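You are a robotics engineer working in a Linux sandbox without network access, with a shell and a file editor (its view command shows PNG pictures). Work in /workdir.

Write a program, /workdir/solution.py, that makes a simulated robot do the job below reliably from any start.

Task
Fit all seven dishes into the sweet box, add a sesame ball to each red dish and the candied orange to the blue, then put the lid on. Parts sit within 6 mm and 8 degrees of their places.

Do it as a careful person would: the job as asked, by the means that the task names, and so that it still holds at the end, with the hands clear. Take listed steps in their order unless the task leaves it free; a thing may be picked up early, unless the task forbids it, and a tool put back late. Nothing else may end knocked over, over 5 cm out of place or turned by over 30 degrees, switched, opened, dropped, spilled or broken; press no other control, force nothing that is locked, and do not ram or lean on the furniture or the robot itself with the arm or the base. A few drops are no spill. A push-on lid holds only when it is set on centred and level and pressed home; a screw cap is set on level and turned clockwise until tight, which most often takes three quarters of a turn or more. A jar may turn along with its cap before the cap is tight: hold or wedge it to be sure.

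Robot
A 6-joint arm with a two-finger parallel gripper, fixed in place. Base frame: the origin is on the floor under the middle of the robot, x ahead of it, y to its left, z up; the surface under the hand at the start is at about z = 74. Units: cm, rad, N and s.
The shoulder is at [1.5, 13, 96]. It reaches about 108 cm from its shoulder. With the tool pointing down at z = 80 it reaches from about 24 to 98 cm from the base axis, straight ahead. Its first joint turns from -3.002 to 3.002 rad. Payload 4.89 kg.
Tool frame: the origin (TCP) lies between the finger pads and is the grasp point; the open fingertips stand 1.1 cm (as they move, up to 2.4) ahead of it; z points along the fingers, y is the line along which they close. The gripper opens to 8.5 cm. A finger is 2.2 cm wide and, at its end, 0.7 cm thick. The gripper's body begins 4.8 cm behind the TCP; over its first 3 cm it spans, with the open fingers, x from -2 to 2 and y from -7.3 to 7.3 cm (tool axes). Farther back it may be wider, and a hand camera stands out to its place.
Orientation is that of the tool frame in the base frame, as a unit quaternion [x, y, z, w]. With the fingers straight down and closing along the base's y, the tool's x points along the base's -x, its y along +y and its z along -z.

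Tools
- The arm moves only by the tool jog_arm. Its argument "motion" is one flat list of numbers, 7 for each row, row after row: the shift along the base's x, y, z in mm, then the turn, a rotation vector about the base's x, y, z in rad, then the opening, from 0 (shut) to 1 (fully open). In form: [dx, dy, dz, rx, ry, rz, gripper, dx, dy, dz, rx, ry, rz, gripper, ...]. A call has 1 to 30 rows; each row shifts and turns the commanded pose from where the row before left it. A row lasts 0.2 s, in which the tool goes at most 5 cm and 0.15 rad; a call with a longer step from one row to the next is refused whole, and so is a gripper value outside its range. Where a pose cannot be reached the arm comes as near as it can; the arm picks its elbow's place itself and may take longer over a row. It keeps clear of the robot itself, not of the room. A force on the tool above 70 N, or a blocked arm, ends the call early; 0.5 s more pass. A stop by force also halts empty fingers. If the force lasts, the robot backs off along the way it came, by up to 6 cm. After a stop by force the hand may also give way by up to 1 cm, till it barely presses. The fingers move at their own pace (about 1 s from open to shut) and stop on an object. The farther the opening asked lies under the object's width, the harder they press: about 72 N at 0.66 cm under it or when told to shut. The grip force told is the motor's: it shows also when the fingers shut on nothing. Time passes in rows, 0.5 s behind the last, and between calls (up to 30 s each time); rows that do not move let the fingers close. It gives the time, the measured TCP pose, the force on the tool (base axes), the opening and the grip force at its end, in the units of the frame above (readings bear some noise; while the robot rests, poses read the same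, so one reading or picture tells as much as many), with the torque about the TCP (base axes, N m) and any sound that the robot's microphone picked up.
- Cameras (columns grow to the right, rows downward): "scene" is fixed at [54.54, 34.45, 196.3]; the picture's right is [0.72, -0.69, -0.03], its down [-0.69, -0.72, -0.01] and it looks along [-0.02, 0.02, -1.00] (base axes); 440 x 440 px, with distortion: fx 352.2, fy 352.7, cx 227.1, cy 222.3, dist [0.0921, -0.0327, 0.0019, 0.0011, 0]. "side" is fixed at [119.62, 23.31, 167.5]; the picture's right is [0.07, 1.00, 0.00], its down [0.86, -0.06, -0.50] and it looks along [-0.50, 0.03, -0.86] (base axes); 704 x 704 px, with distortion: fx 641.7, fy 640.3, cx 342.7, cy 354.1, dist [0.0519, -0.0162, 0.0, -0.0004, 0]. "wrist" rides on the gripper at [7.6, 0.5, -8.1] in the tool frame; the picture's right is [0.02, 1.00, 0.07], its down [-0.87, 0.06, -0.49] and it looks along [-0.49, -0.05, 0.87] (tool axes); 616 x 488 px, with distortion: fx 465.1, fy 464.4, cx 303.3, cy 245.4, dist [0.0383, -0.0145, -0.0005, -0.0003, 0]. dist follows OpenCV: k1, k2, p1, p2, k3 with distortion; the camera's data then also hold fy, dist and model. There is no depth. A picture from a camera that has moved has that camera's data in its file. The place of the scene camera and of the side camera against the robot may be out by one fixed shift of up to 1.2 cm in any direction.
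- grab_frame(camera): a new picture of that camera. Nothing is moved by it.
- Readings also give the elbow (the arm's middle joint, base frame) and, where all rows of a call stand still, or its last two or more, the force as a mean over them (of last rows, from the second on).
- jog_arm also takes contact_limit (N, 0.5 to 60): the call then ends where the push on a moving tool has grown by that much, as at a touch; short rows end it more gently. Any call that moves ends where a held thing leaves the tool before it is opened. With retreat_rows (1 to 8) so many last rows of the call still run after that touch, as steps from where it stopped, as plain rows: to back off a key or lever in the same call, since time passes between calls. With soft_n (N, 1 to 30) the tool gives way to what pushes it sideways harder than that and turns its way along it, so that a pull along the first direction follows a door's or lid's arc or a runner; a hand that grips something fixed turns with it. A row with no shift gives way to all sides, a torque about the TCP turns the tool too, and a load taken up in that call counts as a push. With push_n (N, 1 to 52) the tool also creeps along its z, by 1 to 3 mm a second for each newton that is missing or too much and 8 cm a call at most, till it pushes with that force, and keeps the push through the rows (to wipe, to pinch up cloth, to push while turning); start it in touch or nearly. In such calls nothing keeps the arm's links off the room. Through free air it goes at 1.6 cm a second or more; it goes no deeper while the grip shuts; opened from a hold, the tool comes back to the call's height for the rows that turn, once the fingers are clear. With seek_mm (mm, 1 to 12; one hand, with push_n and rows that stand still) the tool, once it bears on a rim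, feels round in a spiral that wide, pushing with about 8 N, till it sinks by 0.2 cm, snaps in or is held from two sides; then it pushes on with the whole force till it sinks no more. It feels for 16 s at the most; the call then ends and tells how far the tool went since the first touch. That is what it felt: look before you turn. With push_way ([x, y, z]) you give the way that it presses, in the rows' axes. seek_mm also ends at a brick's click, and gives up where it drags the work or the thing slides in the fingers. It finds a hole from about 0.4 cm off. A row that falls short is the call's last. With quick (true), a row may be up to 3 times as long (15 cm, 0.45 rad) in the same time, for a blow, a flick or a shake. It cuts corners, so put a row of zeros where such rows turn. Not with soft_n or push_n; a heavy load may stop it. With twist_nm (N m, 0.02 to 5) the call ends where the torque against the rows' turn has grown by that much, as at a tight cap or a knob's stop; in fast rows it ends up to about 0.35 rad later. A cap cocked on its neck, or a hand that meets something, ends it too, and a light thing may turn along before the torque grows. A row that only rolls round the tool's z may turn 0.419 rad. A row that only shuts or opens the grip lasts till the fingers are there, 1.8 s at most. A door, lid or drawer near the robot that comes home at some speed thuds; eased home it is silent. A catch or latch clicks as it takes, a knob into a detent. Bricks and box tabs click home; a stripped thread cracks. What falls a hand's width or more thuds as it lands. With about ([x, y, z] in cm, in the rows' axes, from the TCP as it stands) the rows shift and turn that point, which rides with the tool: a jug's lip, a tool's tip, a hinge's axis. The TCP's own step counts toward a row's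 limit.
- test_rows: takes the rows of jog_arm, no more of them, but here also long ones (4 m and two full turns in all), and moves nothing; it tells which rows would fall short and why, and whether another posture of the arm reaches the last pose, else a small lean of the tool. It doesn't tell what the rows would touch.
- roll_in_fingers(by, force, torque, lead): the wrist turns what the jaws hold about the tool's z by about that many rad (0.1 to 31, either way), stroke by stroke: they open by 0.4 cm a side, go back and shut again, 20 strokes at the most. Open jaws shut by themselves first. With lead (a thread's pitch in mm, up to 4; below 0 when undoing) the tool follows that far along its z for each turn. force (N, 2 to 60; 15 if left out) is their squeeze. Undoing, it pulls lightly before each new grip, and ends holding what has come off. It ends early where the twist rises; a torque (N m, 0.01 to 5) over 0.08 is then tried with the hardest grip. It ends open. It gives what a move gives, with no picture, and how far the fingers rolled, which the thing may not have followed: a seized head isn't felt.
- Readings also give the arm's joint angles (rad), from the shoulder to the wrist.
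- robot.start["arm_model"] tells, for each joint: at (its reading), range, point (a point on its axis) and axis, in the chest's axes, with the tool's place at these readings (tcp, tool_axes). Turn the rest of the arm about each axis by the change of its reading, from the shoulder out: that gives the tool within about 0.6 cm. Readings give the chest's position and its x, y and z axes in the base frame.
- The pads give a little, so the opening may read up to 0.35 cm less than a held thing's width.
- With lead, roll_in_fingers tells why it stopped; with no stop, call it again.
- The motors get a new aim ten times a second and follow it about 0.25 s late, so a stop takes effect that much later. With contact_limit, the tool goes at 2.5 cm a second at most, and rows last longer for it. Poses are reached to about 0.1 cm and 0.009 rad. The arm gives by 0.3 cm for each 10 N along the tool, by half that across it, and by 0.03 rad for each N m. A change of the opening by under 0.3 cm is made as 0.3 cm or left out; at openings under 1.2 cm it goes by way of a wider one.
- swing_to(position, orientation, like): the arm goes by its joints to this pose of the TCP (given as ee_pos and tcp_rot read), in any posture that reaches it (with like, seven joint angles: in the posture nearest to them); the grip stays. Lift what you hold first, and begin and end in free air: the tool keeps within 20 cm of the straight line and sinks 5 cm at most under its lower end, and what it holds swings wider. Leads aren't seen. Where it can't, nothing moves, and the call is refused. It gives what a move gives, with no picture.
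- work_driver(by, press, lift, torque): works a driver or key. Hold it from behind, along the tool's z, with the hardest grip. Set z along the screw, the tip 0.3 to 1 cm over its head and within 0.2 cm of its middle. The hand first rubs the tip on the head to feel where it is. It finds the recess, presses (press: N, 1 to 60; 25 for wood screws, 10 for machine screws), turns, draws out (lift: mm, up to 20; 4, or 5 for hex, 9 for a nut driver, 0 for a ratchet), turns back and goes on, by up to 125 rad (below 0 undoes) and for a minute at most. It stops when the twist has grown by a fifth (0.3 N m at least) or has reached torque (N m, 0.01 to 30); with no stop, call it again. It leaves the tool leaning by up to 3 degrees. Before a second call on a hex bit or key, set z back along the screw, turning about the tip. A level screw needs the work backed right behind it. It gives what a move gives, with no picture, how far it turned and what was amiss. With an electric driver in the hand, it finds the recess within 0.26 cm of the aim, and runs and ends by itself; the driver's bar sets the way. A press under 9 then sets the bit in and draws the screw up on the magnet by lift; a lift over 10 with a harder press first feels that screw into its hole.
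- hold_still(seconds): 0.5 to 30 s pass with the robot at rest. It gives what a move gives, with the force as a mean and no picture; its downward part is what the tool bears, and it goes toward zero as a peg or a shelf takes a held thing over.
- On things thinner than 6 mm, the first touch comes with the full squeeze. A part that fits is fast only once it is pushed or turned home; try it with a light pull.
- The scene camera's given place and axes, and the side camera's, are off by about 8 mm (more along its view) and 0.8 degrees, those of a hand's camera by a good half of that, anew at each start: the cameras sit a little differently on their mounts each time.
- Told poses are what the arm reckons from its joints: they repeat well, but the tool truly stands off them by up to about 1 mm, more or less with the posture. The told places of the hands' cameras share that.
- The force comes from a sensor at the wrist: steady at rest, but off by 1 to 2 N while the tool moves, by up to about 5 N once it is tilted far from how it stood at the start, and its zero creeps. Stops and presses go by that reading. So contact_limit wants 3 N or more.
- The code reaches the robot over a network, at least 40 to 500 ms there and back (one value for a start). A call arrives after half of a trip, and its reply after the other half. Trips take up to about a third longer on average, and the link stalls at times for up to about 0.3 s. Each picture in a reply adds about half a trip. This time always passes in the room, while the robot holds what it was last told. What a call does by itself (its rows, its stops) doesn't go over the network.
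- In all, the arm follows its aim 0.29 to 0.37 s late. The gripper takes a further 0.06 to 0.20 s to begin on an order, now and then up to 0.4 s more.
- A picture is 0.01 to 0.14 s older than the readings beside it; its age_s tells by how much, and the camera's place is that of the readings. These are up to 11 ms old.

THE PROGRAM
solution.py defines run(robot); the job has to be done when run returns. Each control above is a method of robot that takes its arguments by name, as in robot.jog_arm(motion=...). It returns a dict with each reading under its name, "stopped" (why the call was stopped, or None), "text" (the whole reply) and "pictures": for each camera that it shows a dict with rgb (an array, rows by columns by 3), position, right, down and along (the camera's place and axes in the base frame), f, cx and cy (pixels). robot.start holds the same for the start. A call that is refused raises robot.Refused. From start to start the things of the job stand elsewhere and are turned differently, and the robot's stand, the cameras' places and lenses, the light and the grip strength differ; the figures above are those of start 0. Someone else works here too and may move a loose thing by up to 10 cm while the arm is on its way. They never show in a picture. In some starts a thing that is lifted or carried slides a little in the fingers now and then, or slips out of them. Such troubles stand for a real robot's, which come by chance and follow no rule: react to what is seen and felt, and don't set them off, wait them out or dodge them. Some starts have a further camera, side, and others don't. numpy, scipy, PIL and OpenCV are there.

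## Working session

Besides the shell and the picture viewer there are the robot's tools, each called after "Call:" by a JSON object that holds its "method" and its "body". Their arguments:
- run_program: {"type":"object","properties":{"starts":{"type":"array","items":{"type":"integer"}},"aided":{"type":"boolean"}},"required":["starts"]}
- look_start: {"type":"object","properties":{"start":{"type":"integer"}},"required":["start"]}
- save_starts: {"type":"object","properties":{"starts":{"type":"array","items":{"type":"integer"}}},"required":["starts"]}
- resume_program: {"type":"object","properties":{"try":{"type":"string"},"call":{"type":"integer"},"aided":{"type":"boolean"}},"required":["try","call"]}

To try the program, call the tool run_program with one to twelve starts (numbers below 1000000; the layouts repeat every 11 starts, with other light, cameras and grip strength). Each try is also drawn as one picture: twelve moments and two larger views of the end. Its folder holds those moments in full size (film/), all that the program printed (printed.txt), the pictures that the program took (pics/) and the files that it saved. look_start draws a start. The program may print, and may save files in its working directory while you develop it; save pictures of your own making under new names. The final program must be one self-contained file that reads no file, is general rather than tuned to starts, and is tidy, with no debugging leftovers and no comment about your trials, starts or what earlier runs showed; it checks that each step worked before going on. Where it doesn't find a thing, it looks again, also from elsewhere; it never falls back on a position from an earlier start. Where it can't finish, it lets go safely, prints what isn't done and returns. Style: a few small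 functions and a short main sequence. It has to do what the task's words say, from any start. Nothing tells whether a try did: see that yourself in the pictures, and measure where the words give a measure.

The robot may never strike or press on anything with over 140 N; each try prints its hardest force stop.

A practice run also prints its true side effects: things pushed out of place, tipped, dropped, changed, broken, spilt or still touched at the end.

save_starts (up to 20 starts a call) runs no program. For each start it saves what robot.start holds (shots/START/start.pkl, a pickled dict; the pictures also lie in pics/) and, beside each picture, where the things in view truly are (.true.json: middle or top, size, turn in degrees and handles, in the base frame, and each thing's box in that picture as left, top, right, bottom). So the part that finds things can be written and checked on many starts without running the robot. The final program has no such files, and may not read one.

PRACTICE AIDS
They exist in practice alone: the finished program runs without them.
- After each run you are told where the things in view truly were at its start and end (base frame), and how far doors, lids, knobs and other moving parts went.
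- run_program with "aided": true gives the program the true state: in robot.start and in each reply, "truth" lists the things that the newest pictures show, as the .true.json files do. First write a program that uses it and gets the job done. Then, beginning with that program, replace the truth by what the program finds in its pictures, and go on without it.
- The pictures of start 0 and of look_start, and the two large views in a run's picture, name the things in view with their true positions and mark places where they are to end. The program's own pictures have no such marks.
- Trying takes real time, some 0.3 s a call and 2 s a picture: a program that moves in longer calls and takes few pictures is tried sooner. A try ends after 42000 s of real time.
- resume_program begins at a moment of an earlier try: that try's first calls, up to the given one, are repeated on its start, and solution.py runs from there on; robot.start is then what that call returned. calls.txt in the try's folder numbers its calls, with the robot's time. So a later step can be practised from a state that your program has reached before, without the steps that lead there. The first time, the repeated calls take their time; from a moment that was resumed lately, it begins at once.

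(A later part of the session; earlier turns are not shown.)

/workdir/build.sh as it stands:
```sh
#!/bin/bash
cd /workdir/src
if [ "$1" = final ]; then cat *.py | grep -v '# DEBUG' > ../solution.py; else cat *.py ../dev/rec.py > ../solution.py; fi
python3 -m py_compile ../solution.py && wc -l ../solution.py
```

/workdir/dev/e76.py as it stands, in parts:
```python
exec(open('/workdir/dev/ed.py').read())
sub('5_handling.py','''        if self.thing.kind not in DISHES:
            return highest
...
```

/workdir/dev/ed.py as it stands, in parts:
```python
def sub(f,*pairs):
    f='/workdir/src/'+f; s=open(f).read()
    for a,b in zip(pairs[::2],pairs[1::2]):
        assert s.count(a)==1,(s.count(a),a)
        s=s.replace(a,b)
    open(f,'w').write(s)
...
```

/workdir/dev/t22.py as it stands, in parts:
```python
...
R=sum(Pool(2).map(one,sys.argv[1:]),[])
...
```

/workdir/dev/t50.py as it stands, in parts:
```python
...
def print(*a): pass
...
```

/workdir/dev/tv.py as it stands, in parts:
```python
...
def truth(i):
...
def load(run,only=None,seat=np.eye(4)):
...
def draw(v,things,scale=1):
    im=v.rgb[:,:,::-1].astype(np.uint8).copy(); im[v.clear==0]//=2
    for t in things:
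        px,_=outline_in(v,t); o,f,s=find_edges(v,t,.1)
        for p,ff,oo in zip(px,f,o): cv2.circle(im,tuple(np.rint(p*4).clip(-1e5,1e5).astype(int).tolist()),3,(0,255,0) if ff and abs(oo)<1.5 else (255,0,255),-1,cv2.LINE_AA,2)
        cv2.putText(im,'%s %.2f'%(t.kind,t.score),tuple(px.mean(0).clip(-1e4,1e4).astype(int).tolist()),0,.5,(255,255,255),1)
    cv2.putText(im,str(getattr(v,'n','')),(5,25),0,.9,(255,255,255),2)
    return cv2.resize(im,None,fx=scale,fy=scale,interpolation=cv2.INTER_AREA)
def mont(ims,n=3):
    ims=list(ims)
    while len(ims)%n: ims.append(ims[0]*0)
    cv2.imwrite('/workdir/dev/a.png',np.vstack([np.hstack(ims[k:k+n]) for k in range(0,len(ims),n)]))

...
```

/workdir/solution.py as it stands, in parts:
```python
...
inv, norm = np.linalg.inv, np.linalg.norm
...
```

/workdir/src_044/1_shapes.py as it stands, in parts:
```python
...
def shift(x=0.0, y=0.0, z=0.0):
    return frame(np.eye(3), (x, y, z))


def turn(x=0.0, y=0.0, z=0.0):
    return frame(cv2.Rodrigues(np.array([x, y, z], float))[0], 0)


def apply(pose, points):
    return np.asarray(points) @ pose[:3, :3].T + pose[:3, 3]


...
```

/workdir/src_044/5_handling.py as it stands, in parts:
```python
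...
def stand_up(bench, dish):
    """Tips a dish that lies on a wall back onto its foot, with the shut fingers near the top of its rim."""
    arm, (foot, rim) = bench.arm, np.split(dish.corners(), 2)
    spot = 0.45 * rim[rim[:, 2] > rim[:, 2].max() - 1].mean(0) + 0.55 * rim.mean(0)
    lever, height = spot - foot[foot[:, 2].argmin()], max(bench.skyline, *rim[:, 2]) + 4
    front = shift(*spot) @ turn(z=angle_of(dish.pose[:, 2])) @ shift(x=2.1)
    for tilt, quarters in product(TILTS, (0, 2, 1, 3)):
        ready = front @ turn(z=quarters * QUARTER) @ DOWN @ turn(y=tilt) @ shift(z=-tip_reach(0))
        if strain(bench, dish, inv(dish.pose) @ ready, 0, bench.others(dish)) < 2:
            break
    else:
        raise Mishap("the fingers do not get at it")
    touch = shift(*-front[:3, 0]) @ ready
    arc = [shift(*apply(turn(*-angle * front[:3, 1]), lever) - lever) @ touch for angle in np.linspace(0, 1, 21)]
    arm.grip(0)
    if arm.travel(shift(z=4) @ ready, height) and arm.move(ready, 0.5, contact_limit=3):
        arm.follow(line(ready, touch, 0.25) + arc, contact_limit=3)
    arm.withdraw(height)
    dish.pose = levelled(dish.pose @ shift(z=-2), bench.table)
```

View /workdir/start0/pics/000_side.png

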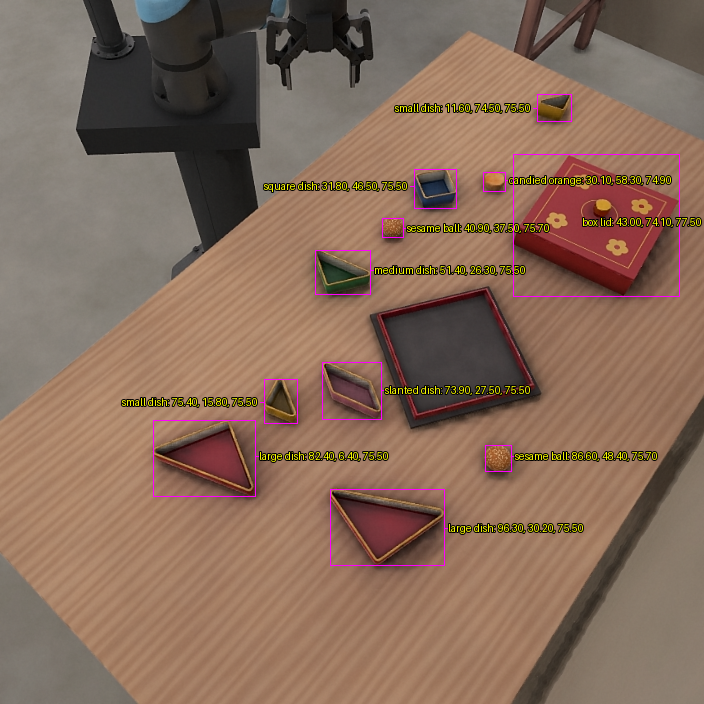

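```bash
cd /workdir && cat > dev/check.py <<'E'
import sys, numpy as np
from itertools import permutations
# rows: large large medium small small square slanted ball ball orange lid box ; each x y z turn
F=0.47
IDEAL={0:[(0,2-2*F,180),(2-2*F,0,90)],2:[(-1-F,-1-F,135)],3:[(0,F-1,0),(F-2,1,-90)],5:[(-1,0,45)],6:[(0.5,-1.5,0)]}
SYM={5:90,6:180}
def check(name,v):
    v=np.array(v,float).reshape(12,4); box=v[11]; best=None
    for q in range(4):
        a=np.radians(box[3]+90*q); R=np.array([[np.cos(a),np.sin(a)],[-np.sin(a),np.cos(a)]])
        p=(v[:,:2]-box[:2])@R.T; t=v[:,3]-box[3]-90*q
        for L in permutations(IDEAL[0]):
            for S in permutations(IDEAL[3]):
                I=np.array([*L,*IDEAL[2],*S,*IDEAL[5],*IDEAL[6]])
                c=(p[:7]*I[:,:2]).sum()/(I[:,:2]**2).sum()
                e=np.linalg.norm(p[:7]-c*I[:,:2],axis=1)
                if best is None or e.max()<best[0].max():
                    ang=[abs((t[i]-I[i,2]+SYM.get(i,360)/2)%SYM.get(i,360)-SYM.get(i,360)/2) for i in range(7)]
                    inc=2-2*(2**.5-1)
                    balls=[min(np.linalg.norm(p[i]-c*np.array(g)) for i in (7,8)) for g in ((0,inc),(inc,0))]
                    best=(e,ang,c,balls,np.linalg.norm(p[9]-p[5]),np.linalg.norm(p[10]),abs((t[10]+45)%90-45))
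    e,ang,c,balls,o,l,la=best
    print(f"{name}: size {c/4.64:.3f} dishes {10*e.max():.1f} mm {max(ang):.0f} deg dz {np.ptp(v[:7,2]):.1f} | balls {10*max(balls):.1f} mm | orange {10*o:.1f} mm | lid {10*l:.1f} mm {la:.0f} deg, above box {(v[10,2]-box[2])/(c/4.64):.2f}")
for line in open(sys.argv[1]):
    w=line.split()
    if w: check(w[0],w[1:])
E
cat > dev/end044.txt <<'E'
22000 72.3 45.5 76.3 102 66.5 49.3 76.3 -168 62.3 36.5 76.3 147 68.0 42.2 76.3 12 59.5 47.8 76.3 -77 63.0 43.7 76.3 147 71.2 38.2 76.3 12 73.4 45.7 76.8 0 66.3 50.4 76.8 0 63.1 43.7 76.0 0 67.5 44.7 78.3 -78 67.5 44.6 75.1 -78
22001 54.8 36.0 77.1 125 48.0 37.2 77.1 -145 49.3 23.8 77.1 170 52.3 31.2 77.1 35 42.3 33.1 77.1 -55 47.2 30.6 77.1 -100 56.8 29.0 77.1 35 47.5 38.0 77.7 0 55.6 36.6 77.7 0 47.3 30.7 76.9 0 51.0 33.3 79.1 -145 50.9 33.3 75.9 -55
22002 56.3 47.4 76.7 -98 62.2 51.7 76.7 172 67.6 38.4 76.7 -143 63.9 46.3 76.7 83 55.3 39.7 76.7 -8 60.7 41.8 76.7 -53 69.1 48.1 76.7 82 62.2 52.7 77.3 0 55.2 47.5 77.3 0 60.8 41.7 76.4 0 61.3 46.6 78.8 82 61.4 46.7 75.4 -8
22003 67.1 44.8 75.8 -158 73.3 42.1 75.8 112 65.1 31.3 75.8 157 60.4 41.9 75.8 -68 69.7 38.1 75.8 22 64.5 38.5 75.8 -22 73.8 34.7 75.8 23 66.8 45.8 76.3 0 74.2 42.5 76.3 0 64.6 38.5 75.5 0 68.9 40.3 77.8 112 68.9 40.4 74.6 -67
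22004 35.0 60.4 75.8 162 28.3 56.9 75.8 -108 38.3 45.7 75.8 -153 26.1 49.3 75.8 -18 35.9 54.5 75.8 72 32.0 50.3 75.8 -153 41.6 55.3 75.8 -108 27.3 57.1 76.4 0 35.4 61.6 76.4 0 32.0 50.5 75.5 0 33.4 55.2 78.0 72 33.4 55.3 74.5 -18
22005 43.2 54.1 76.8 126 36.5 55.2 76.8 -143 37.9 41.6 76.8 171 40.8 49.2 76.8 36 30.8 50.6 76.8 -54 35.6 48.4 76.8 172 45.3 46.9 76.8 -143 44.1 54.7 77.4 0 35.8 56.1 77.4 0 35.6 48.4 76.6 0 39.2 51.2 78.8 127 39.3 51.2 75.6 -53
22006 60.0 50.4 75.8 -176 65.5 45.7 75.8 94 53.7 37.5 75.8 139 52.4 49.7 75.8 -86 60.5 42.8 75.8 5 55.4 45.1 75.8 50 63.3 38.2 75.8 -176 66.7 45.8 76.4 0 59.9 51.5 76.4 0 55.6 45.1 75.6 0 60.4 45.3 77.9 -86 60.4 45.4 74.5 4
22007 82.4 16.7 76.4 111 75.8 19.7 76.4 -159 73.4 5.3 76.4 156 78.6 12.4 76.4 21 68.8 16.8 76.4 -69 73.0 13.1 76.4 155 82.6 8.8 76.4 -159 83.5 17.1 77.0 0 75.4 20.7 77.0 0 73.1 13.2 76.1 0 77.5 14.9 78.5 -159 77.7 14.9 75.1 -69
22008 63.5 37.8 77.0 -144 71.0 36.6 77.0 126 65.1 23.2 77.0 171 68.3 31.4 77.0 36 57.6 33.0 77.0 -54 62.7 30.6 77.0 -9 73.3 28.9 77.0 36 72.0 37.2 77.6 0 63.0 38.6 77.6 0 62.8 30.6 76.7 0 66.8 33.5 79.1 -54 66.7 33.6 75.7 -54
22009 59.4 38.3 75.3 103 53.4 42.1 75.3 -167 49.3 28.7 75.3 148 46.2 40.5 75.3 -77 55.0 34.7 75.3 13 49.9 36.3 75.3 -122 58.5 30.6 75.3 -167 60.4 38.6 75.9 0 53.2 43.2 75.9 0 50.0 36.4 75.1 0 54.6 37.2 77.4 103 54.5 37.2 74.1 -77
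22010 59.8 54.9 76.9 134 52.1 55.1 76.9 -136 55.6 40.4 76.9 179 46.5 49.3 76.9 -46 57.9 49.1 76.9 44 52.1 47.6 76.9 -1 63.1 47.3 76.9 44 60.7 55.7 77.5 0 51.4 56.0 77.5 0 52.2 47.6 76.7 0 55.9 51.2 79.2 44 55.9 51.2 75.6 -46
E
python3 dev/check.py dev/end044.txt; for s in 22002 22004 22010; do echo == $s; grep -n -i "left the\|leaves\|slip\|thud\|sound" runs/044_start$s/calls.txt | head; done; head -5 runs/044_start22002/calls.txt; md5sum solution.py runs/044_start22010/solution.py
```

```text
22000: size 1.001 dishes 1.6 mm 1 deg dz 0.0 | balls 5.8 mm | orange 1.0 mm | lid 1.0 mm 0 deg, above box 3.20
22001: size 0.998 dishes 1.7 mm 0 deg dz 0.0 | balls 3.9 mm | orange 1.4 mm | lid 1.0 mm 0 deg, above box 3.21
22002: size -1.070 dishes 2.2 mm 180 deg dz 0.0 | balls 4.4 mm | orange 1.4 mm | lid 1.4 mm 0 deg, above box -3.18
22003: size -1.012 dishes 3.0 mm 179 deg dz 0.0 | balls 3.4 mm | orange 1.0 mm | lid 1.0 mm 1 deg, above box -3.16
22004: size 1.111 dishes 2.2 mm 0 deg dz 0.0 | balls 5.7 mm | orange 2.0 mm | lid 1.0 mm 0 deg, above box 3.15
22005: size 1.003 dishes 1.8 mm 1 deg dz 0.0 | balls 5.9 mm | orange 0.0 mm | lid 1.0 mm 0 deg, above box 3.19
22006: size 1.063 dishes 2.2 mm 1 deg dz 0.0 | balls 5.4 mm | orange 2.0 mm | lid 1.0 mm 0 deg, above box 3.20
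22007: size 1.072 dishes 2.4 mm 1 deg dz 0.0 | balls 4.2 mm | orange 1.4 mm | lid 2.0 mm 0 deg, above box 3.17
22008: size 1.085 dishes 1.7 mm 0 deg dz 0.0 | balls 5.4 mm | orange 1.0 mm | lid 1.4 mm 0 deg, above box 3.13
22009: size -1.038 dishes 2.7 mm 180 deg dz 0.0 | balls 5.0 mm | orange 1.4 mm | lid 1.0 mm 0 deg, above box -3.18
22010: size -1.120 dishes 1.5 mm 180 deg dz 0.0 | balls 5.0 mm | orange 1.0 mm | lid 0.0 mm 0 deg, above box -3.21
== 22002
== 22004
== 22010
1 0.1 s grab_frame
2 0.3 s grab_frame
3 6.2 s jog_arm
4 7.3 s hold_still
5 7.5 s grab_frame
df012400f76d56778743a02f40a82aaf  solution.py
df012400f76d56778743a02f40a82aaf  runs/044_start22010/solution.py
```

```bash
cd /workdir && sed -i 's/if best is None or e.max()<best\[0\].max():/if c>0 and (best is None or e.max()<best[0].max()):/' dev/check.py && python3 dev/check.py dev/end044.txt && python3 - <<'E'
import numpy as np
out=[]
for line in open('/workdir/dev/end044.txt'):
    w=line.split(); v=np.array(w[1:],float).reshape(12,4)
    c=np.linalg.norm(v[2,:2]-v[11,:2])/(1.47*2**.5)
    for d in (0,1):
        b=min((7,8),key=lambda i:np.linalg.norm(v[i,:2]-v[d,:2]))
        out_dir=(v[d,:2]-v[11,:2]); a=np.radians(v[d,3]); u=np.array([np.sin(a),-np.cos(a)]); u*=np.sign(u@out_dir)
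        r=v[b,:2]-v[11,:2]; rd=v[b,:2]-v[d,:2]
        out.append([c,out_dir@u/c,(r@u)-c*1.172,(r@u)-c*4/3,np.cross([*u,0],[*r,0])[2],rd@u])
np.set_printoptions(precision=2,suppress=True)
print(np.array(out)); print(np.mean(out,0))
E
```

```text
22000: size 1.001 dishes 1.6 mm 1 deg dz 0.0 | balls 5.8 mm | orange 1.0 mm | lid 1.0 mm 0 deg, above box 3.20
22001: size 0.998 dishes 1.7 mm 0 deg dz 0.0 | balls 3.9 mm | orange 1.4 mm | lid 1.0 mm 0 deg, above box 3.21
22002: size 1.070 dishes 2.2 mm 1 deg dz 0.0 | balls 4.4 mm | orange 1.4 mm | lid 1.4 mm 0 deg, above box 3.18
22003: size 1.012 dishes 3.0 mm 1 deg dz 0.0 | balls 3.4 mm | orange 1.0 mm | lid 1.0 mm 1 deg, above box 3.16
22004: size 1.111 dishes 2.2 mm 0 deg dz 0.0 | balls 5.7 mm | orange 2.0 mm | lid 1.0 mm 0 deg, above box 3.15
22005: size 1.003 dishes 1.8 mm 1 deg dz 0.0 | balls 5.9 mm | orange 0.0 mm | lid 1.0 mm 0 deg, above box 3.19
22006: size 1.063 dishes 2.2 mm 1 deg dz 0.0 | balls 5.4 mm | orange 2.0 mm | lid 1.0 mm 0 deg, above box 3.20
22007: size 1.072 dishes 2.4 mm 1 deg dz 0.0 | balls 4.2 mm | orange 1.4 mm | lid 2.0 mm 0 deg, above box 3.17
22008: size 1.085 dishes 1.7 mm 0 deg dz 0.0 | balls 5.4 mm | orange 1.0 mm | lid 1.4 mm 0 deg, above box 3.13
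22009: size 1.038 dishes 2.7 mm 0 deg dz 0.0 | balls 5.0 mm | orange 1.4 mm | lid 1.0 mm 0 deg, above box 3.18
22010: size 1.120 dishes 1.5 mm 0 deg dz 0.0 | balls 5.0 mm | orange 1.0 mm | lid 0.0 mm 0 deg, above box 3.21
[[ 4.63  1.05  0.57 -0.17 -0.15  1.12]
 [ 4.63  1.04  0.5  -0.25 -0.03  1.12]
 [ 4.63  1.02  0.31 -0.44  0.01  1.  ]
 [ 4.63  1.05  0.37 -0.38  0.09  0.94]
 [ 4.98  1.03  0.41 -0.39  0.07  1.1 ]
 [ 4.98  1.02  0.21 -0.59  0.04  0.99]
 [ 4.74  1.    0.23 -0.53 -0.08  1.04]
 [ 4.74  0.99  0.14 -0.62 -0.04  0.98]
 [ 5.18  1.03  0.53 -0.3   0.04  1.26]
 [ 5.18  1.03  0.28 -0.56  0.17  1.01]
 [ 4.67  1.04  0.47 -0.28  0.01  1.08]
 [ 4.67  1.05  0.55 -0.2  -0.15  1.14]
 [ 4.98  1.01  0.28 -0.52  0.07  1.1 ]
 [ 4.98  1.03  0.47 -0.33 -0.04  1.2 ]
 [ 5.06  0.99  0.27 -0.54 -0.02  1.17]
 [ 5.06  1.02  0.31 -0.51  0.07  1.08]
 [ 5.06  1.04  0.29 -0.53  0.05  0.94]
 [ 5.06  1.04  0.47 -0.34 -0.2   1.16]
 [ 4.79  1.05  0.45 -0.33  0.04  1.04]
 [ 4.79  1.05  0.52 -0.25 -0.08  1.12]
 [ 5.2   1.03  0.49 -0.35 -0.1   1.2 ]
 [ 5.2   1.05  0.49 -0.35 -0.1   1.13]]
[ 4.9   1.03  0.39 -0.4  -0.01  1.09]
```

```bash
cd /workdir && cat dev/tv.py | head -60; for s in 111 112 116 117 120; do echo == $s; grep -v "^    \(in hand\|drift\|hover\|grip\|down\|box\|placed\|carry\)" runs/043_start$s/printed.txt | tail -14 | cut -c1-170; done
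```

```text
import pickle,json,time,glob,sys
for f in sorted(glob.glob('/workdir/src/*.py')): exec(compile(open(f).read(),f,'exec'))
np.set_printoptions(suppress=True,precision=3,linewidth=200)
KN={'large dish':'large','medium dish':'medium','small dish':'small','square dish':'square','slanted dish':'slanted','sesame ball':'ball','candied orange':'orange','box lid':'lid','sweet box':'box'}
def apart(a,b): return norm(a[:2,3]-b[:2,3])
def truth(i):
    T={}
    for j in range(i%11,40,11):
        for f in glob.glob(f'/workdir/shots/{j}/pics/*.true.json'):
            for x in json.load(open(f))['things']: T[(x['name'],round(x['centre'][0]),round(x['centre'][1]))]=x
    T=list(T.values()); s=[x['size'][0] for x in T if x['name']=='box lid'][0]/21.13; z=T[0]['foot_top_z'][0]; out=[]
    for x in T:
        k=KN[x['name']]; P=shift(*x['centre'][:2],z)@turn(z=np.radians(x['yaw']))
        if len(OUTLINE[k])==3: P=P@shift(y=-x['size'][1]/2-WALL_OUT*s-OUTLINE[k][0,1]*s)
        if not any(o.kind==k and apart(o.pose,P)<1 for o in out): out.append(Thing(k,P,s))
    return out,z,s
def load(run,only=None,seat=np.eye(4)):
    log=pickle.load(open(f'/workdir/runs/{run}/log.pkl','rb')); views=[]; last=None
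    files=iter(sorted(glob.glob(f'/workdir/runs/{run}/pics/*_wrist.png'),key=lambda f:int(f.split('/')[-1].split('_')[0]))[-sum(n=='grab_frame' and k['camera']=='wrist' for n,k,_ in log):])
    for i,(name,kw,r) in enumerate(log):
        if 'ee_pos' in r: last=r
        if name=='grab_frame' and kw['camera']=='wrist':
            f=next(files)[:-4]
            if only is not None and i not in only: continue
            p=json.load(open(f+'.json')); p['rgb']=cv2.imread(f+'.png')[:,:,::-1]
            v=View(p,seat); v.tool=frame(Rotation.from_quat(last['tcp_rot']).as_matrix(),last['ee_pos']); v.n=i; v.truth=r.get('truth'); v.reading=last
            v=v.without(apply(v.tool,finger_blocks(last['gripper_width'])))
            views.append(v)
    return log,views
def draw(v,things,scale=1):
    im=v.rgb[:,:,::-1].astype(np.uint8).copy(); im[v.clear==0]//=2
    for t in things:
        px,_=outline_in(v,t); o,f,s=find_edges(v,t,.1)
        for p,ff,oo in zip(px,f,o): cv2.circle(im,tuple(np.rint(p*4).clip(-1e5,1e5).astype(int).tolist()),3,(0,255,0) if ff and abs(oo)<1.5 else (255,0,255),-1,cv2.LINE_AA,2)
        cv2.putText(im,'%s %.2f'%(t.kind,t.score),tuple(px.mean(0).clip(-1e4,1e4).astype(int).tolist()),0,.5,(255,255,255),1)
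    cv2.putText(im,str(getattr(v,'n','')),(5,25),0,.9,(255,255,255),2)
    return cv2.resize(im,None,fx=scale,fy=scale,interpolation=cv2.INTER_AREA)
def mont(ims,n=3):
    ims=list(ims)
    while len(ims)%n: ims.append(ims[0]*0)
    cv2.imwrite('/workdir/dev/a.png',np.vstack([np.hstack(ims[k:k+n]) for k in range(0,len(ims),n)]))

class Done(BaseException): pass
class Replay:
    """Feeds a logged run back to the program (valid while the program makes the same calls)."""
    class Refused(Exception): pass
    def __init__(s,run,stop=10**9):
        s.full=pickle.load(open(f'/workdir/runs/{run}/log.pkl','rb')); s.start=s.full[0][2]; s.log=s.full[:1]; s.stop=stop
        s.files={c:iter(sorted(glob.glob(f'/workdir/runs/{run}/pics/*_{c}.png'),key=lambda f:int(f.split('/')[-1].split('_')[0]))[1:]) for c in ('wrist','scene')}
    def __getattr__(s,name):
        def call(**kw):
            if len(s.log)>=min(s.stop,len(s.full)): raise Done
            n,k,r=s.full[len(s.log)]
            if n!=name: print('diverged at',len(s.log),n,name); raise Done
            s.log.append((n,k,r))
            if n=='grab_frame':
                f=next(s.files[k['camera']])[:-4]; p=json.load(open(f+'.json')); p['rgb']=cv2.imread(f+'.png')[:,:,::-1]; r=dict(r,pictures={k['camera']:p})
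            return r
        return call
def stock(run):
== 111
#152 DROP small 0.12 [61.03, 16.57, 84.01] outside box 8.6
#157 inner small dish: it is not in the fingers
#190 inner small dish: it lies on its side
#249 DROP square 0.09 [67.15, 8.19, 83.99] outside box 18.9
#254 blue dish: it is not in the fingers
#307 DROP slanted 0.07 [56.24, -1.03, 84.31] outside box 20.2
#312 slanted dish: it is not in the fingers
#460 Stopped, as no slanted part is to be seen. Not done: slanted dish, outer small dish, medium dish, first sesame ball, second sesame ball, candied orange, lid.
== 112
#256 DROP small 0.12 [28.54, 47.66, 83.8] outside box 20.9
#261 outer small dish: it is not in the fingers
#408 Stopped, as no small part is to be seen. Not done: outer small dish, medium dish, first sesame ball, second sesame ball, candied orange, lid.
== 116
#146 second red dish: it is no longer where it was
#267 DROP slanted 0.39 [74.75, 33.44, 83.18] outside box 1.6
#272 slanted dish: it is not in the fingers
#325 DROP small 0.46 [41.84, 50.15, 82.92] outside box 6.5
#330 outer small dish: it is not in the fingers
#363 outer small dish: it lies on its side
#404 outer small dish: it lies on its side
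#445 outer small dish: it lies on its side
#487 outer small dish: it lies on its side
#642 Stopped, as no small part is to be seen. Not done: outer small dish, medium dish, first sesame ball, second sesame ball, candied orange, lid.
== 117
#211 DROP small 0.12 [81.86, -12.61, 83.53] outside box 15.4
#216 inner small dish: it is not in the fingers
#249 inner small dish: it lies on its side
#308 DROP square 0.82 [73.07, 27.48, 87.0] outside box 1.6
#313 blue dish: it is not in the fingers
#460 Stopped, as no square part is to be seen. Not done: blue dish, slanted dish, outer small dish, medium dish, first sesame ball, second sesame ball, candied orange, li
== 120
#214 inner small dish: it is not in the fingers
#231 inner small dish: it is no longer where it was
#313 DROP square 0.22 [80.51, 28.55, 84.12] outside box 21.1
#318 blue dish: it is not in the fingers
#369 slanted dish: it is no longer where it was
#515 outer small dish: it is no longer where it was
#645 outer small dish: it is no longer where it was
#775 outer small dish: it is no longer where it was
#905 outer small dish: it is no longer where it was
#1040 outer small dish: the fingers did not close on it as they should
#1170 outer small dish: it is no longer where it was
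#1305 outer small dish: the fingers did not close on it as they should
#1435 outer small dish: it is no longer where it was
#1441 Stopped, as the outer small dish cannot be put in its place. Not done: outer small dish, medium dish, first sesame ball, second sesame ball, candied orange, lid.
```

```bash
cd /workdir && for s in 22002 22004 22010; do echo == $s; awk '{print $4}' runs/044_start$s/calls.txt | sort | uniq -c; awk 'NF>4' runs/044_start$s/calls.txt | head; ls runs/044_start$s/pics/*.png | wc -l; done; cat dev/sab.py; cat dev/mkres.py
```

```text
== 22002
    117 grab_frame
    167 hold_still
    283 jog_arm
120
== 22004
    112 grab_frame
    159 hold_still
    270 jog_arm
115
== 22010
    119 grab_frame
    166 hold_still
    301 jog_arm
122

# practice only: opens the fingers part way along a carry
_SAB = {"kinds": KINDS, "p": PROB, "max": MAXN, "range": RANGE}
_carry = Load.carry
def _carry2(self):
    if "rng" not in _SAB: _SAB["rng"] = np.random.default_rng(int(_REC.start["pictures"]["wrist"]["rgb"][::50, ::50].sum())); _SAB["done"] = []
    g = _SAB["rng"]; k = self.thing.kind
    if k in _SAB["kinds"] and k not in _SAB["done"] and len(_SAB["done"]) < _SAB["max"] and g.random() < _SAB["p"]:
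        _SAB["done"].append(k); real = _REC._r; f = g.uniform(*_SAB["range"]); w = (self.held_width + 1.0) / 8.5
        class Cut:
            def jog_arm(s, motion):
                rows = np.reshape(motion, (-1, 7)).copy(); n = int(round(8 + f * (len(rows) - 8))); o = rows[0, 6]; rows = rows[:n]; rows[-1:, 6] = w
                _REC._r = real
                real.jog_arm(motion=rows.ravel().tolist()); real.hold_still(seconds=0.5)
                r = dict(real.jog_arm(motion=[0] * 6 + [o])); r["stopped"] = "cut"
                print("DROP", k, "%.2f" % f, r["ee_pos"], "outside box %.1f" % _B.box.outside(np.array(r["ee_pos"])))
                return r
        _REC._r = Cut()
    return _carry(self)
Load.carry = _carry2
# usage: mkres.py RUN KIND X Y BODYFILE : dev build that restores the state of an earlier try
import sys,pickle,subprocess,numpy as np
run,kind,x,y,body=sys.argv[1:]
st=pickle.load(open(f'/workdir/runs/{run}/state.pkl','rb'))
s0=pickle.load(open('/workdir/shots/0/start.pkl','rb'))
subprocess.run('/workdir/build.sh')
open('/workdir/solution.py','a').write(f'''

_ai = Arm.__init__
def _ai2(self, robot):
    robot.start = dict(robot.start); robot.start.setdefault("arm_model", dict(point=[{np.array(s0["arm_model"]["point"][0]).tolist()}])); _ai(self, robot)
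Arm.__init__ = _ai2
def _stock(self):
    self.seat = np.array({st['seat'].tolist()}); self.box = Thing("box", np.array({st['box'].tolist()}), {float(st['size'])})
    views = self.look_twice("box", self.box.middle)
    for p in TANGRAM:
        if t := self.filling(p, views): self.packed[p] = t
    for v in views: self.notice(v)
    self.loose = [t for t in self.loose if t.kind != "{kind}"] + [Thing("{kind}", shift({x}, {y}, self.table), self.size)]
    print(len(self.packed), "packed")
Bench.take_stock = _stock
'''+open(body).read())
```

```bash
cd /workdir && cat > dev/t80.py <<'E'
exec(open('/workdir/dev/tv.py').read())
ims=[]
for s,n0 in ((111,312),(112,261),(116,335),(117,313),(120,400)):
    log,views=load(f'043_start{s}')
    vs=[v for v in views if v.n>n0]
    for v in (vs[2],vs[3]) if s!=120 else (vs[0],[v for v in views if v.n<515][-1]): ims.append(draw(v,[],0.7))
mont(ims,4)
E
python3 dev/t80.py
```

```text
(no output)
```

View /workdir/dev/a.png

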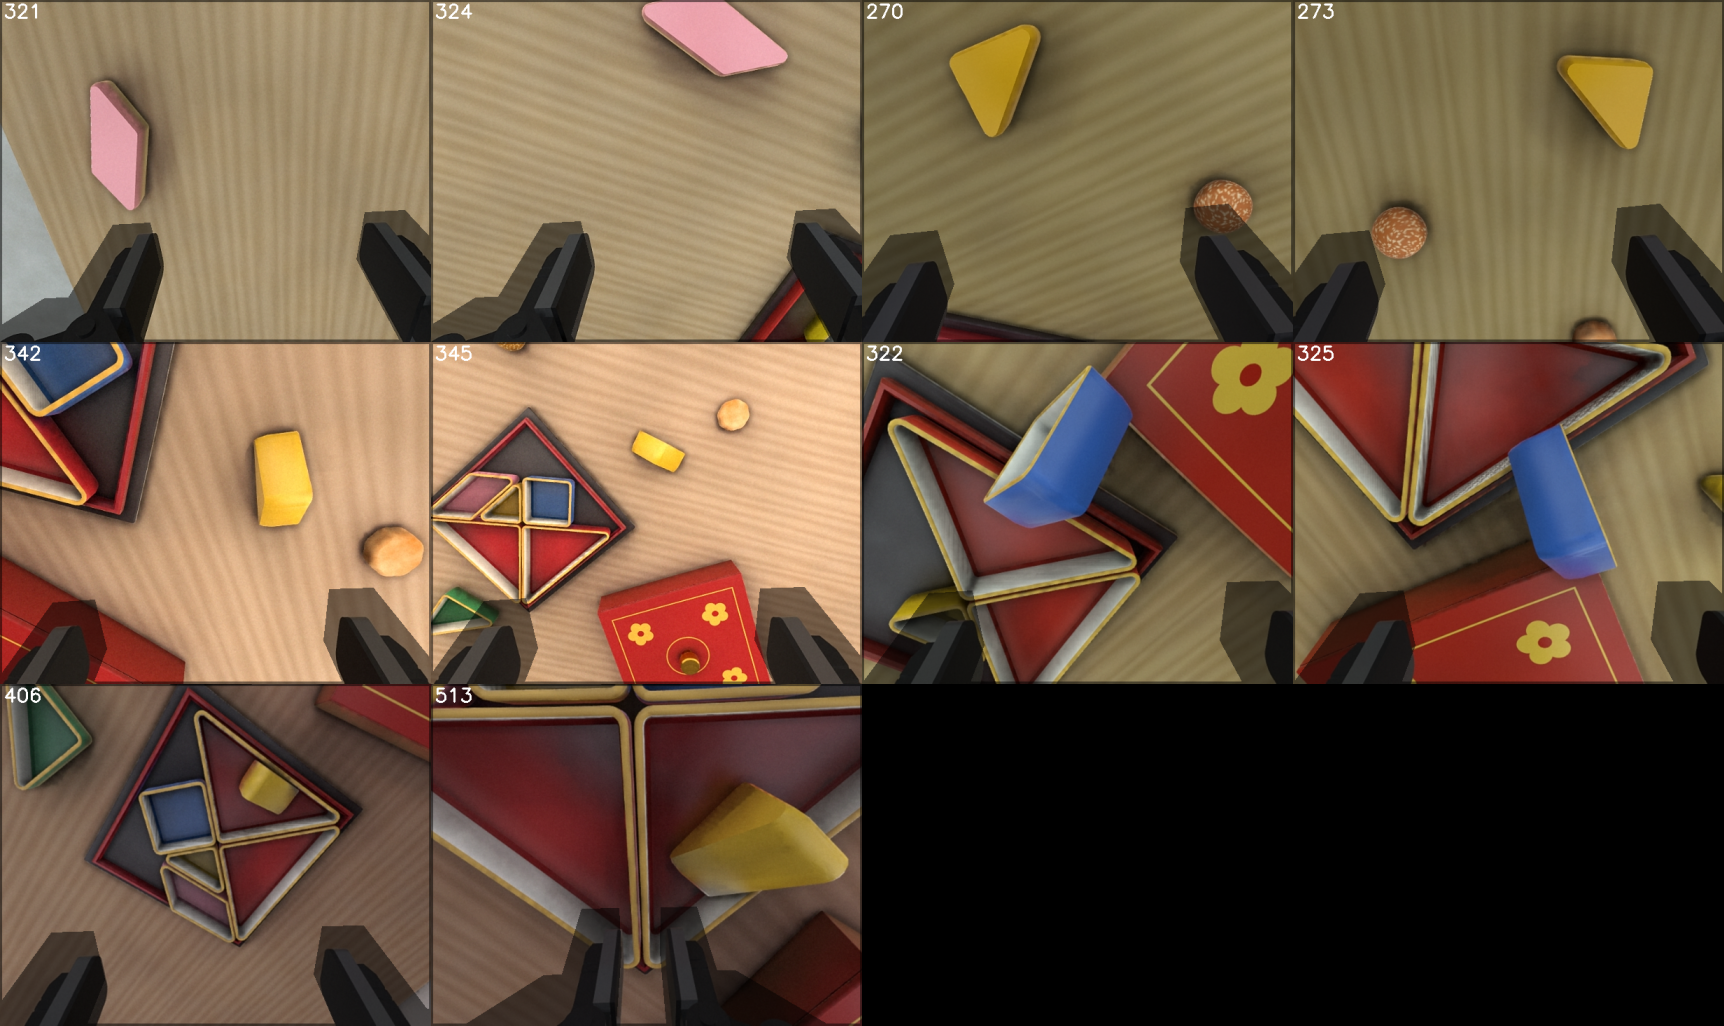

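```bash
cd /workdir && grep -A12 "DROP small" runs/043_start116/printed.txt | cut -c1-200; grep toppled runs/043_start116/printed.txt; cat > dev/t81.py <<'E'
exec(open('/workdir/dev/tv.py').read())
log,views=load('043_start116')
for i,(n,k,r) in enumerate(log):
    if 361<=i<=372 or 404<=i<=412:
        print(i,n,len(k.get('motion',[]))//7,r.get('ee_pos'),r.get('ft_force'),r.get('stopped'))
last=None
for v in views:
    if v.n>325 and v.truth:
        for t in v.truth if isinstance(v.truth,list) else v.truth['things']:
            if t['name']=='small dish' and (key:=str(t['centre']))!=last and t['centre'][0]<60: print(v.n,{k:t[k] for k in t if k not in('box','name')}); last=key
print([v.n for v in views if 330<v.n<520])
mont([draw(v,[],0.6) for v in views if v.n in (345,) or 363<v.n<388 or 410<v.n<428 or 450<v.n<470 or 490<v.n<512],5)
E
python3 dev/t81.py | cut -c1-220
```

```text
#325 DROP small 0.46 [41.84, 50.15, 82.92] outside box 6.5
#330 outer small dish: it is not in the fingers
#363 outer small dish: it lies on its side
#404 outer small dish: it lies on its side
#445 outer small dish: it lies on its side
#487 outer small dish: it lies on its side
#642 Stopped, as no small part is to be seen. Not done: outer small dish, medium dish, first sesame ball, second sesame ball, candied orange, lid.
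361 jog_arm 11 [48.05, 58.53, 98.1] [0.4, 1.0, 0.1] None
362 hold_still 0 [48.04, 58.59, 98.1] [0.1, 0.8, -0.2] None
363 grab_frame 0 None None None
364 jog_arm 1 [48.04, 58.6, 98.1] [-0.3, 0.8, -0.6] None
365 jog_arm 30 [41.39, 55.94, 90.33] [0.0, 0.8, 0.1] None
366 jog_arm 19 [35.2, 46.75, 83.13] [0.1, 0.5, -0.1] None
367 jog_arm 9 [35.18, 46.77, 79.17] [-0.4, 0.9, -0.1] None
368 jog_arm 25 [39.82, 49.11, 80.49] [0.8, 0.5, -0.1] None
369 jog_arm 5 [39.76, 49.08, 82.9] [0.0, -0.1, -0.5] None
370 jog_arm 2 [39.76, 49.08, 85.67] [-0.1, 0.4, 0.2] None
371 jog_arm 30 [56.26, 46.58, 99.72] [0.1, 0.1, -0.4] None
372 jog_arm 4 [58.1, 46.11, 101.11] [-0.4, 0.6, -0.4] None
404 grab_frame 0 None None None
405 jog_arm 1 [46.07, 58.16, 98.09] [-0.1, 0.8, -0.5] None
406 jog_arm 30 [42.89, 56.95, 90.29] [0.3, -0.1, -0.5] None
407 jog_arm 19 [38.73, 48.66, 83.44] [-0.1, 0.4, -0.3] None
408 jog_arm 9 [38.74, 48.64, 79.47] [-0.2, 0.2, -0.1] None
409 jog_arm 25 [43.34, 51.04, 79.84] [-0.7, 0.4, 0.5] None
410 jog_arm 5 [43.35, 51.08, 82.35] [0.1, 0.5, -0.6] None
411 jog_arm 2 [43.31, 51.03, 85.68] [0.0, 0.3, -0.2] None
412 jog_arm 30 [56.65, 46.66, 99.74] [0.0, 0.3, -0.7] None
333 {'centre': [38.4, 48.5, 75.6], 'size': [7.5, 4.4, 3.2], 'yaw': -62.0, 'tilt': 90, 'foot_top_z': [73.4, 77.8]}
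374 {'centre': [41.6, 50.2, 75.7], 'size': [7.5, 4.4, 3.2], 'yaw': -63.0, 'tilt': 77, 'foot_top_z': [73.2, 78.2]}
415 {'centre': [45.3, 52.2, 75.7], 'size': [7.5, 4.4, 3.2], 'yaw': -62.0, 'tilt': 77, 'foot_top_z': [73.2, 78.2]}
457 {'centre': [46.8, 53.6, 75.7], 'size': [7.5, 4.4, 3.2], 'yaw': -86.0, 'tilt': 77, 'foot_top_z': [73.2, 78.2]}
498 {'centre': [45.1, 53.6, 75.6], 'size': [7.5, 4.4, 3.2], 'yaw': -90.0, 'tilt': 90, 'foot_top_z': [73.4, 77.8]}
[333, 336, 339, 342, 345, 348, 351, 354, 357, 360, 363, 374, 377, 380, 383, 386, 389, 392, 395, 398, 401, 404, 415, 418, 421, 424, 427, 430, 433, 436, 439, 442, 445, 457, 460, 463, 466, 469, 472, 475, 478, 481, 484, 487,
```

View /workdir/dev/a.png

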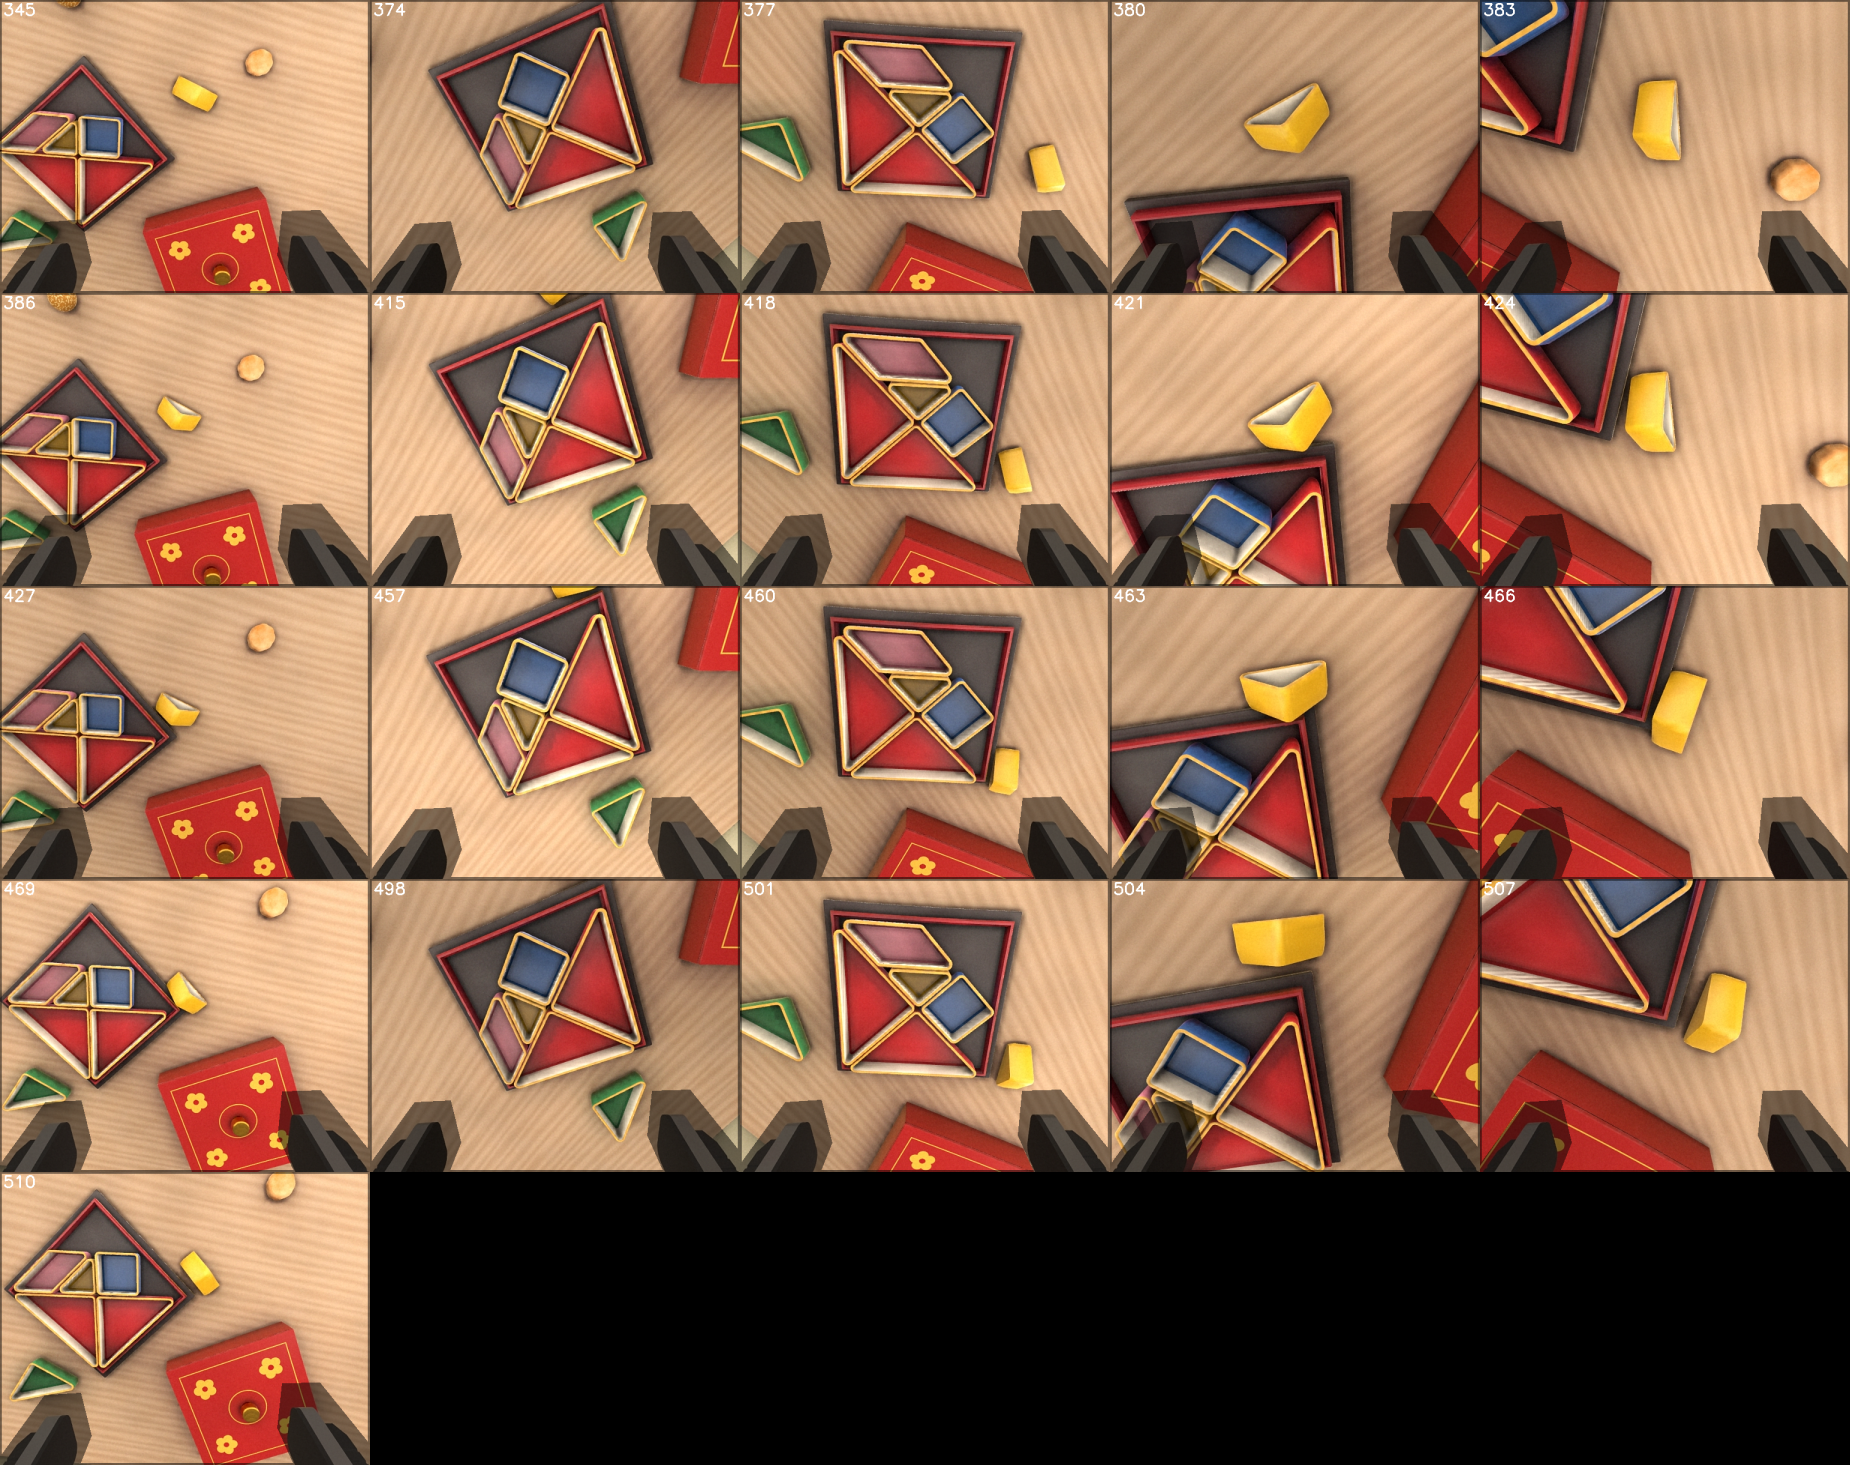

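```bash
cd /workdir && cat dev/body_drop.py; echo ------; cat dev/body_lay.py; echo -----; cat dev/body_two.py; echo ----; cat dev/rec.py; cat dev/ed.py; ls -d runs/03[5-9]* runs/04[0-2]*
```

```text
def pack(b):
    g = np.random.default_rng(int(_REC.start["pictures"]["wrist"]["rgb"][::50, ::50].sum())); arm = b.arm; lost = 0; out = []
    for n in range(18):
        h = (4.8, 4.8, 2.0)[n % 3]
        try:
            t = b.find("small")
            if tilt_of(t.pose) > 1.1: stand_up(b, t); t = b.find("small"); out.append("righted" if tilt_of(t.pose) < 0.5 else "NOT righted")
            if tilt_of(t.pose) > 1.1: continue
            c, gr, goal = best_transfer(b, t, next(free_spots(b, t)), b.others(t)); L = Load(b, t, gr, goal); L.pick_up()
            arm.travel(L.target(h, (0, -3)), L.target(9)[2, 3], 2.5)
            arm.opening = 1.4; arm.move(L.target(h, (0, 1)), 2.1); arm.rest(); arm.withdraw(b.skyline + 4)
        except Mishap as m: print(m); arm.grip(2); arm.withdraw(b.skyline + 4); continue
        b.look_at(goal.middle, 40); x = min((x for x in _REC.log[-1][2]["truth"] if "small" in x["name"]), key=lambda x: norm(goal.middle - x["centre"]))
        out.append("%.1f:%d(%.0f)" % (h, x["tilt"], norm(goal.middle - x["centre"]))); t.pose = shift(*x["centre"][:2], b.table)
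        if x["tilt"] > 120: break
    print(*out); raise Stuck("harness ends")
------

def pack(b):
    g = np.random.default_rng(int(_REC.start["pictures"]["wrist"]["rgb"][::50, ::50].sum())); arm = b.arm
    for kind in ("small", "slanted", "square", "medium", "large", "small"):
        t = b.find(kind); opts = []
        spots = [s.middle for s in free_spots(b, t)][:1] or [t.middle]
        for _, gr in grasps(t):
            if tilt_of(gr @ DOWN) > 0.7 and strain(b, t, gr, 1.5, b.others(t)) < np.inf:
                for sgn, yaw in product((1, -1), np.arange(0, 6.28, 0.3)):
                    R = turn(z=yaw) @ turn(*gr[:3, 1] * sgn * QUARTER); e = t.at(R)
                    G = shift(*(spots[0] - e.middle)[:2], b.table - e.corners()[:, 2].min()) @ R
                    if arm.reaches(G @ gr, shift(z=9) @ G @ gr) and apply(G @ gr, hand_points(2, b.bracket[:3, 3]))[:, 2].min() > b.table + 0.5: opts.append((gr, G))
        if not opts: print(kind, "cannot lay"); continue
        gr, G = opts[g.integers(len(opts))]; L = Load(b, t, gr, t.at(G))
        try: L.pick_up(); L.carry(); L.ease_to(0.5); arm.move(L.target(-1.2), 0.1, contact_limit=3)
        except Mishap as m: print(m)
        arm.grip(2.0); arm.move(shift(*G[:3, 2] * 3) @ arm.aim, 0.4); arm.withdraw(b.skyline + 12)
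        t.pose = shift(*t.at(G).middle[:2] + g.uniform(-3, 3, 2), b.table); b.loose = [x for x in b.loose if x.kind != kind] + [t]
        for k in range(3):
            t = b.find(kind); print(kind, "try", k, "tilt %.2f" % tilt_of(t.pose), t.middle - (0, 0, b.table), "top %.1f" % (t.corners()[:, 2].max() - b.table))
            if tilt_of(t.pose) < 1.5: break
            try: stand_up(b, t)
            except Mishap as m: print(m)
    raise Stuck("harness ends")
-----
def pack(b):
    p = next(p for p in b.missing() if p.kind == b.loose[-1].kind)
    for k in range(4):
        try: bring(b, p)
        except Mishap as m: print(m)
        if p in b.packed: break
    b.inspect(); raise Stuck("harness ends, placed: %s" % (p in b.packed))
----


import pickle as _pickle, traceback as _tb, time as _time
class _Rec:
    def __init__(s, robot):
        s._r = robot; s.start = robot.start; s.Refused = robot.Refused; s.log = [("start", {}, robot.start)]
    def __getattr__(s, name):
        def call(**kw):
            r = getattr(s._r, name)(**kw)
            s.log.append((name, kw, {k: v for k, v in r.items() if k != "pictures"}))
            extra = [l for l in r["text"].split("\n") if l.startswith(("stopped", "out of", "sound", "heard")) or "thud" in l]
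            if extra: (_d if "changed by as much" in extra[0] and len(extra) == 1 else print)("  ", [e[:70] for e in extra if "changed by as much" not in e] or "touch", r.get("ee_pos"), r.get("gripper_width"))
            return r
        return call
_run = run
import builtins as _bi
def _d(*a): _bi.print("#%d" % (len(_REC.log) - 1), *a, file=open("debug.txt", "a"))
def print(*a): _d(*a); _bi.print("#%d" % (len(_REC.log) - 1), *a)
def _err(t):
    T = [x for x in _REC.log[-1][2].get("truth") or [] if t.kind in x["name"]]
    if not T: return ""
    c = t.middle
    if len(OUTLINE[t.kind]) == 3: c = apply(t.pose, (0, T[0]["size"][1] / 2 + (WALL_OUT + OUTLINE[t.kind][0, 1]) * t.size, TOP[t.kind] / 2 * t.size))
    x = min(T, key=lambda x: norm(c - x["centre"]))
    return "ERR %s tilt %.0f/%s" % ((c - x["centre"]).round(2), np.degrees(tilt_of(t.pose)), x.get("tilt"))
_init = Bench.__init__
def _keep(self, robot):
    global _B
    _B = self; _init(self, robot)
Bench.__init__ = _keep
def run(robot):
    global _REC
    _REC = _Rec(robot); np.set_printoptions(suppress=True, precision=3, linewidth=200)
    try: _run(_REC)
    except Exception: print(_tb.format_exc())
    _pickle.dump(_REC.log, open("log.pkl", "wb"))
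    _pickle.dump(dict(seat=_B.seat, box=_B.box.pose, size=_B.size), open("state.pkl", "wb"))
def sub(f,*pairs):
    f='/workdir/src/'+f; s=open(f).read()
    for a,b in zip(pairs[::2],pairs[1::2]):
        assert s.count(a)==1,(s.count(a),a)
        s=s.replace(a,b)
    open(f,'w').write(s)
def between(f,a,b,new):
    f='/workdir/src/'+f; s=open(f).read(); i=s.index(a); j=s.index(b,i+1) if b else len(s)
    open(f,'w').write(s[:i]+new+s[j:])
runs/035_start103
runs/036_start101
runs/037_start100
runs/038_start103
runs/039_start4400
runs/040_start4400
runs/041_start100
runs/041_start102
runs/041_start104
runs/041_start105
runs/041_start106
runs/041_start108
runs/041_start109
runs/041_start110
runs/042_start100
runs/042_start105
runs/042_start107
runs/042_start108
```

```bash
cd /workdir && python3 - <<'E'
exec(open('dev/ed.py').read())
sub('5_handling.py',
'''    arc = [shift(*apply(turn(*-angle * front[:3, 1]), lever) - lever) @ touch for angle in np.linspace(0, 1, 21)]
''',
'''    arc = [shift(z=angle) @ shift(*apply(turn(*-angle * front[:3, 1]), lever) - lever) @ touch
           for angle in np.linspace(0, 1, 21)]  # it keeps rising, so that the dish tips even if its foot slides
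''')
E
python3 dev/mkres.py 043_start116 small 41.8 50.2 dev/body_two.py
```

```text
1280 ../solution.py
```

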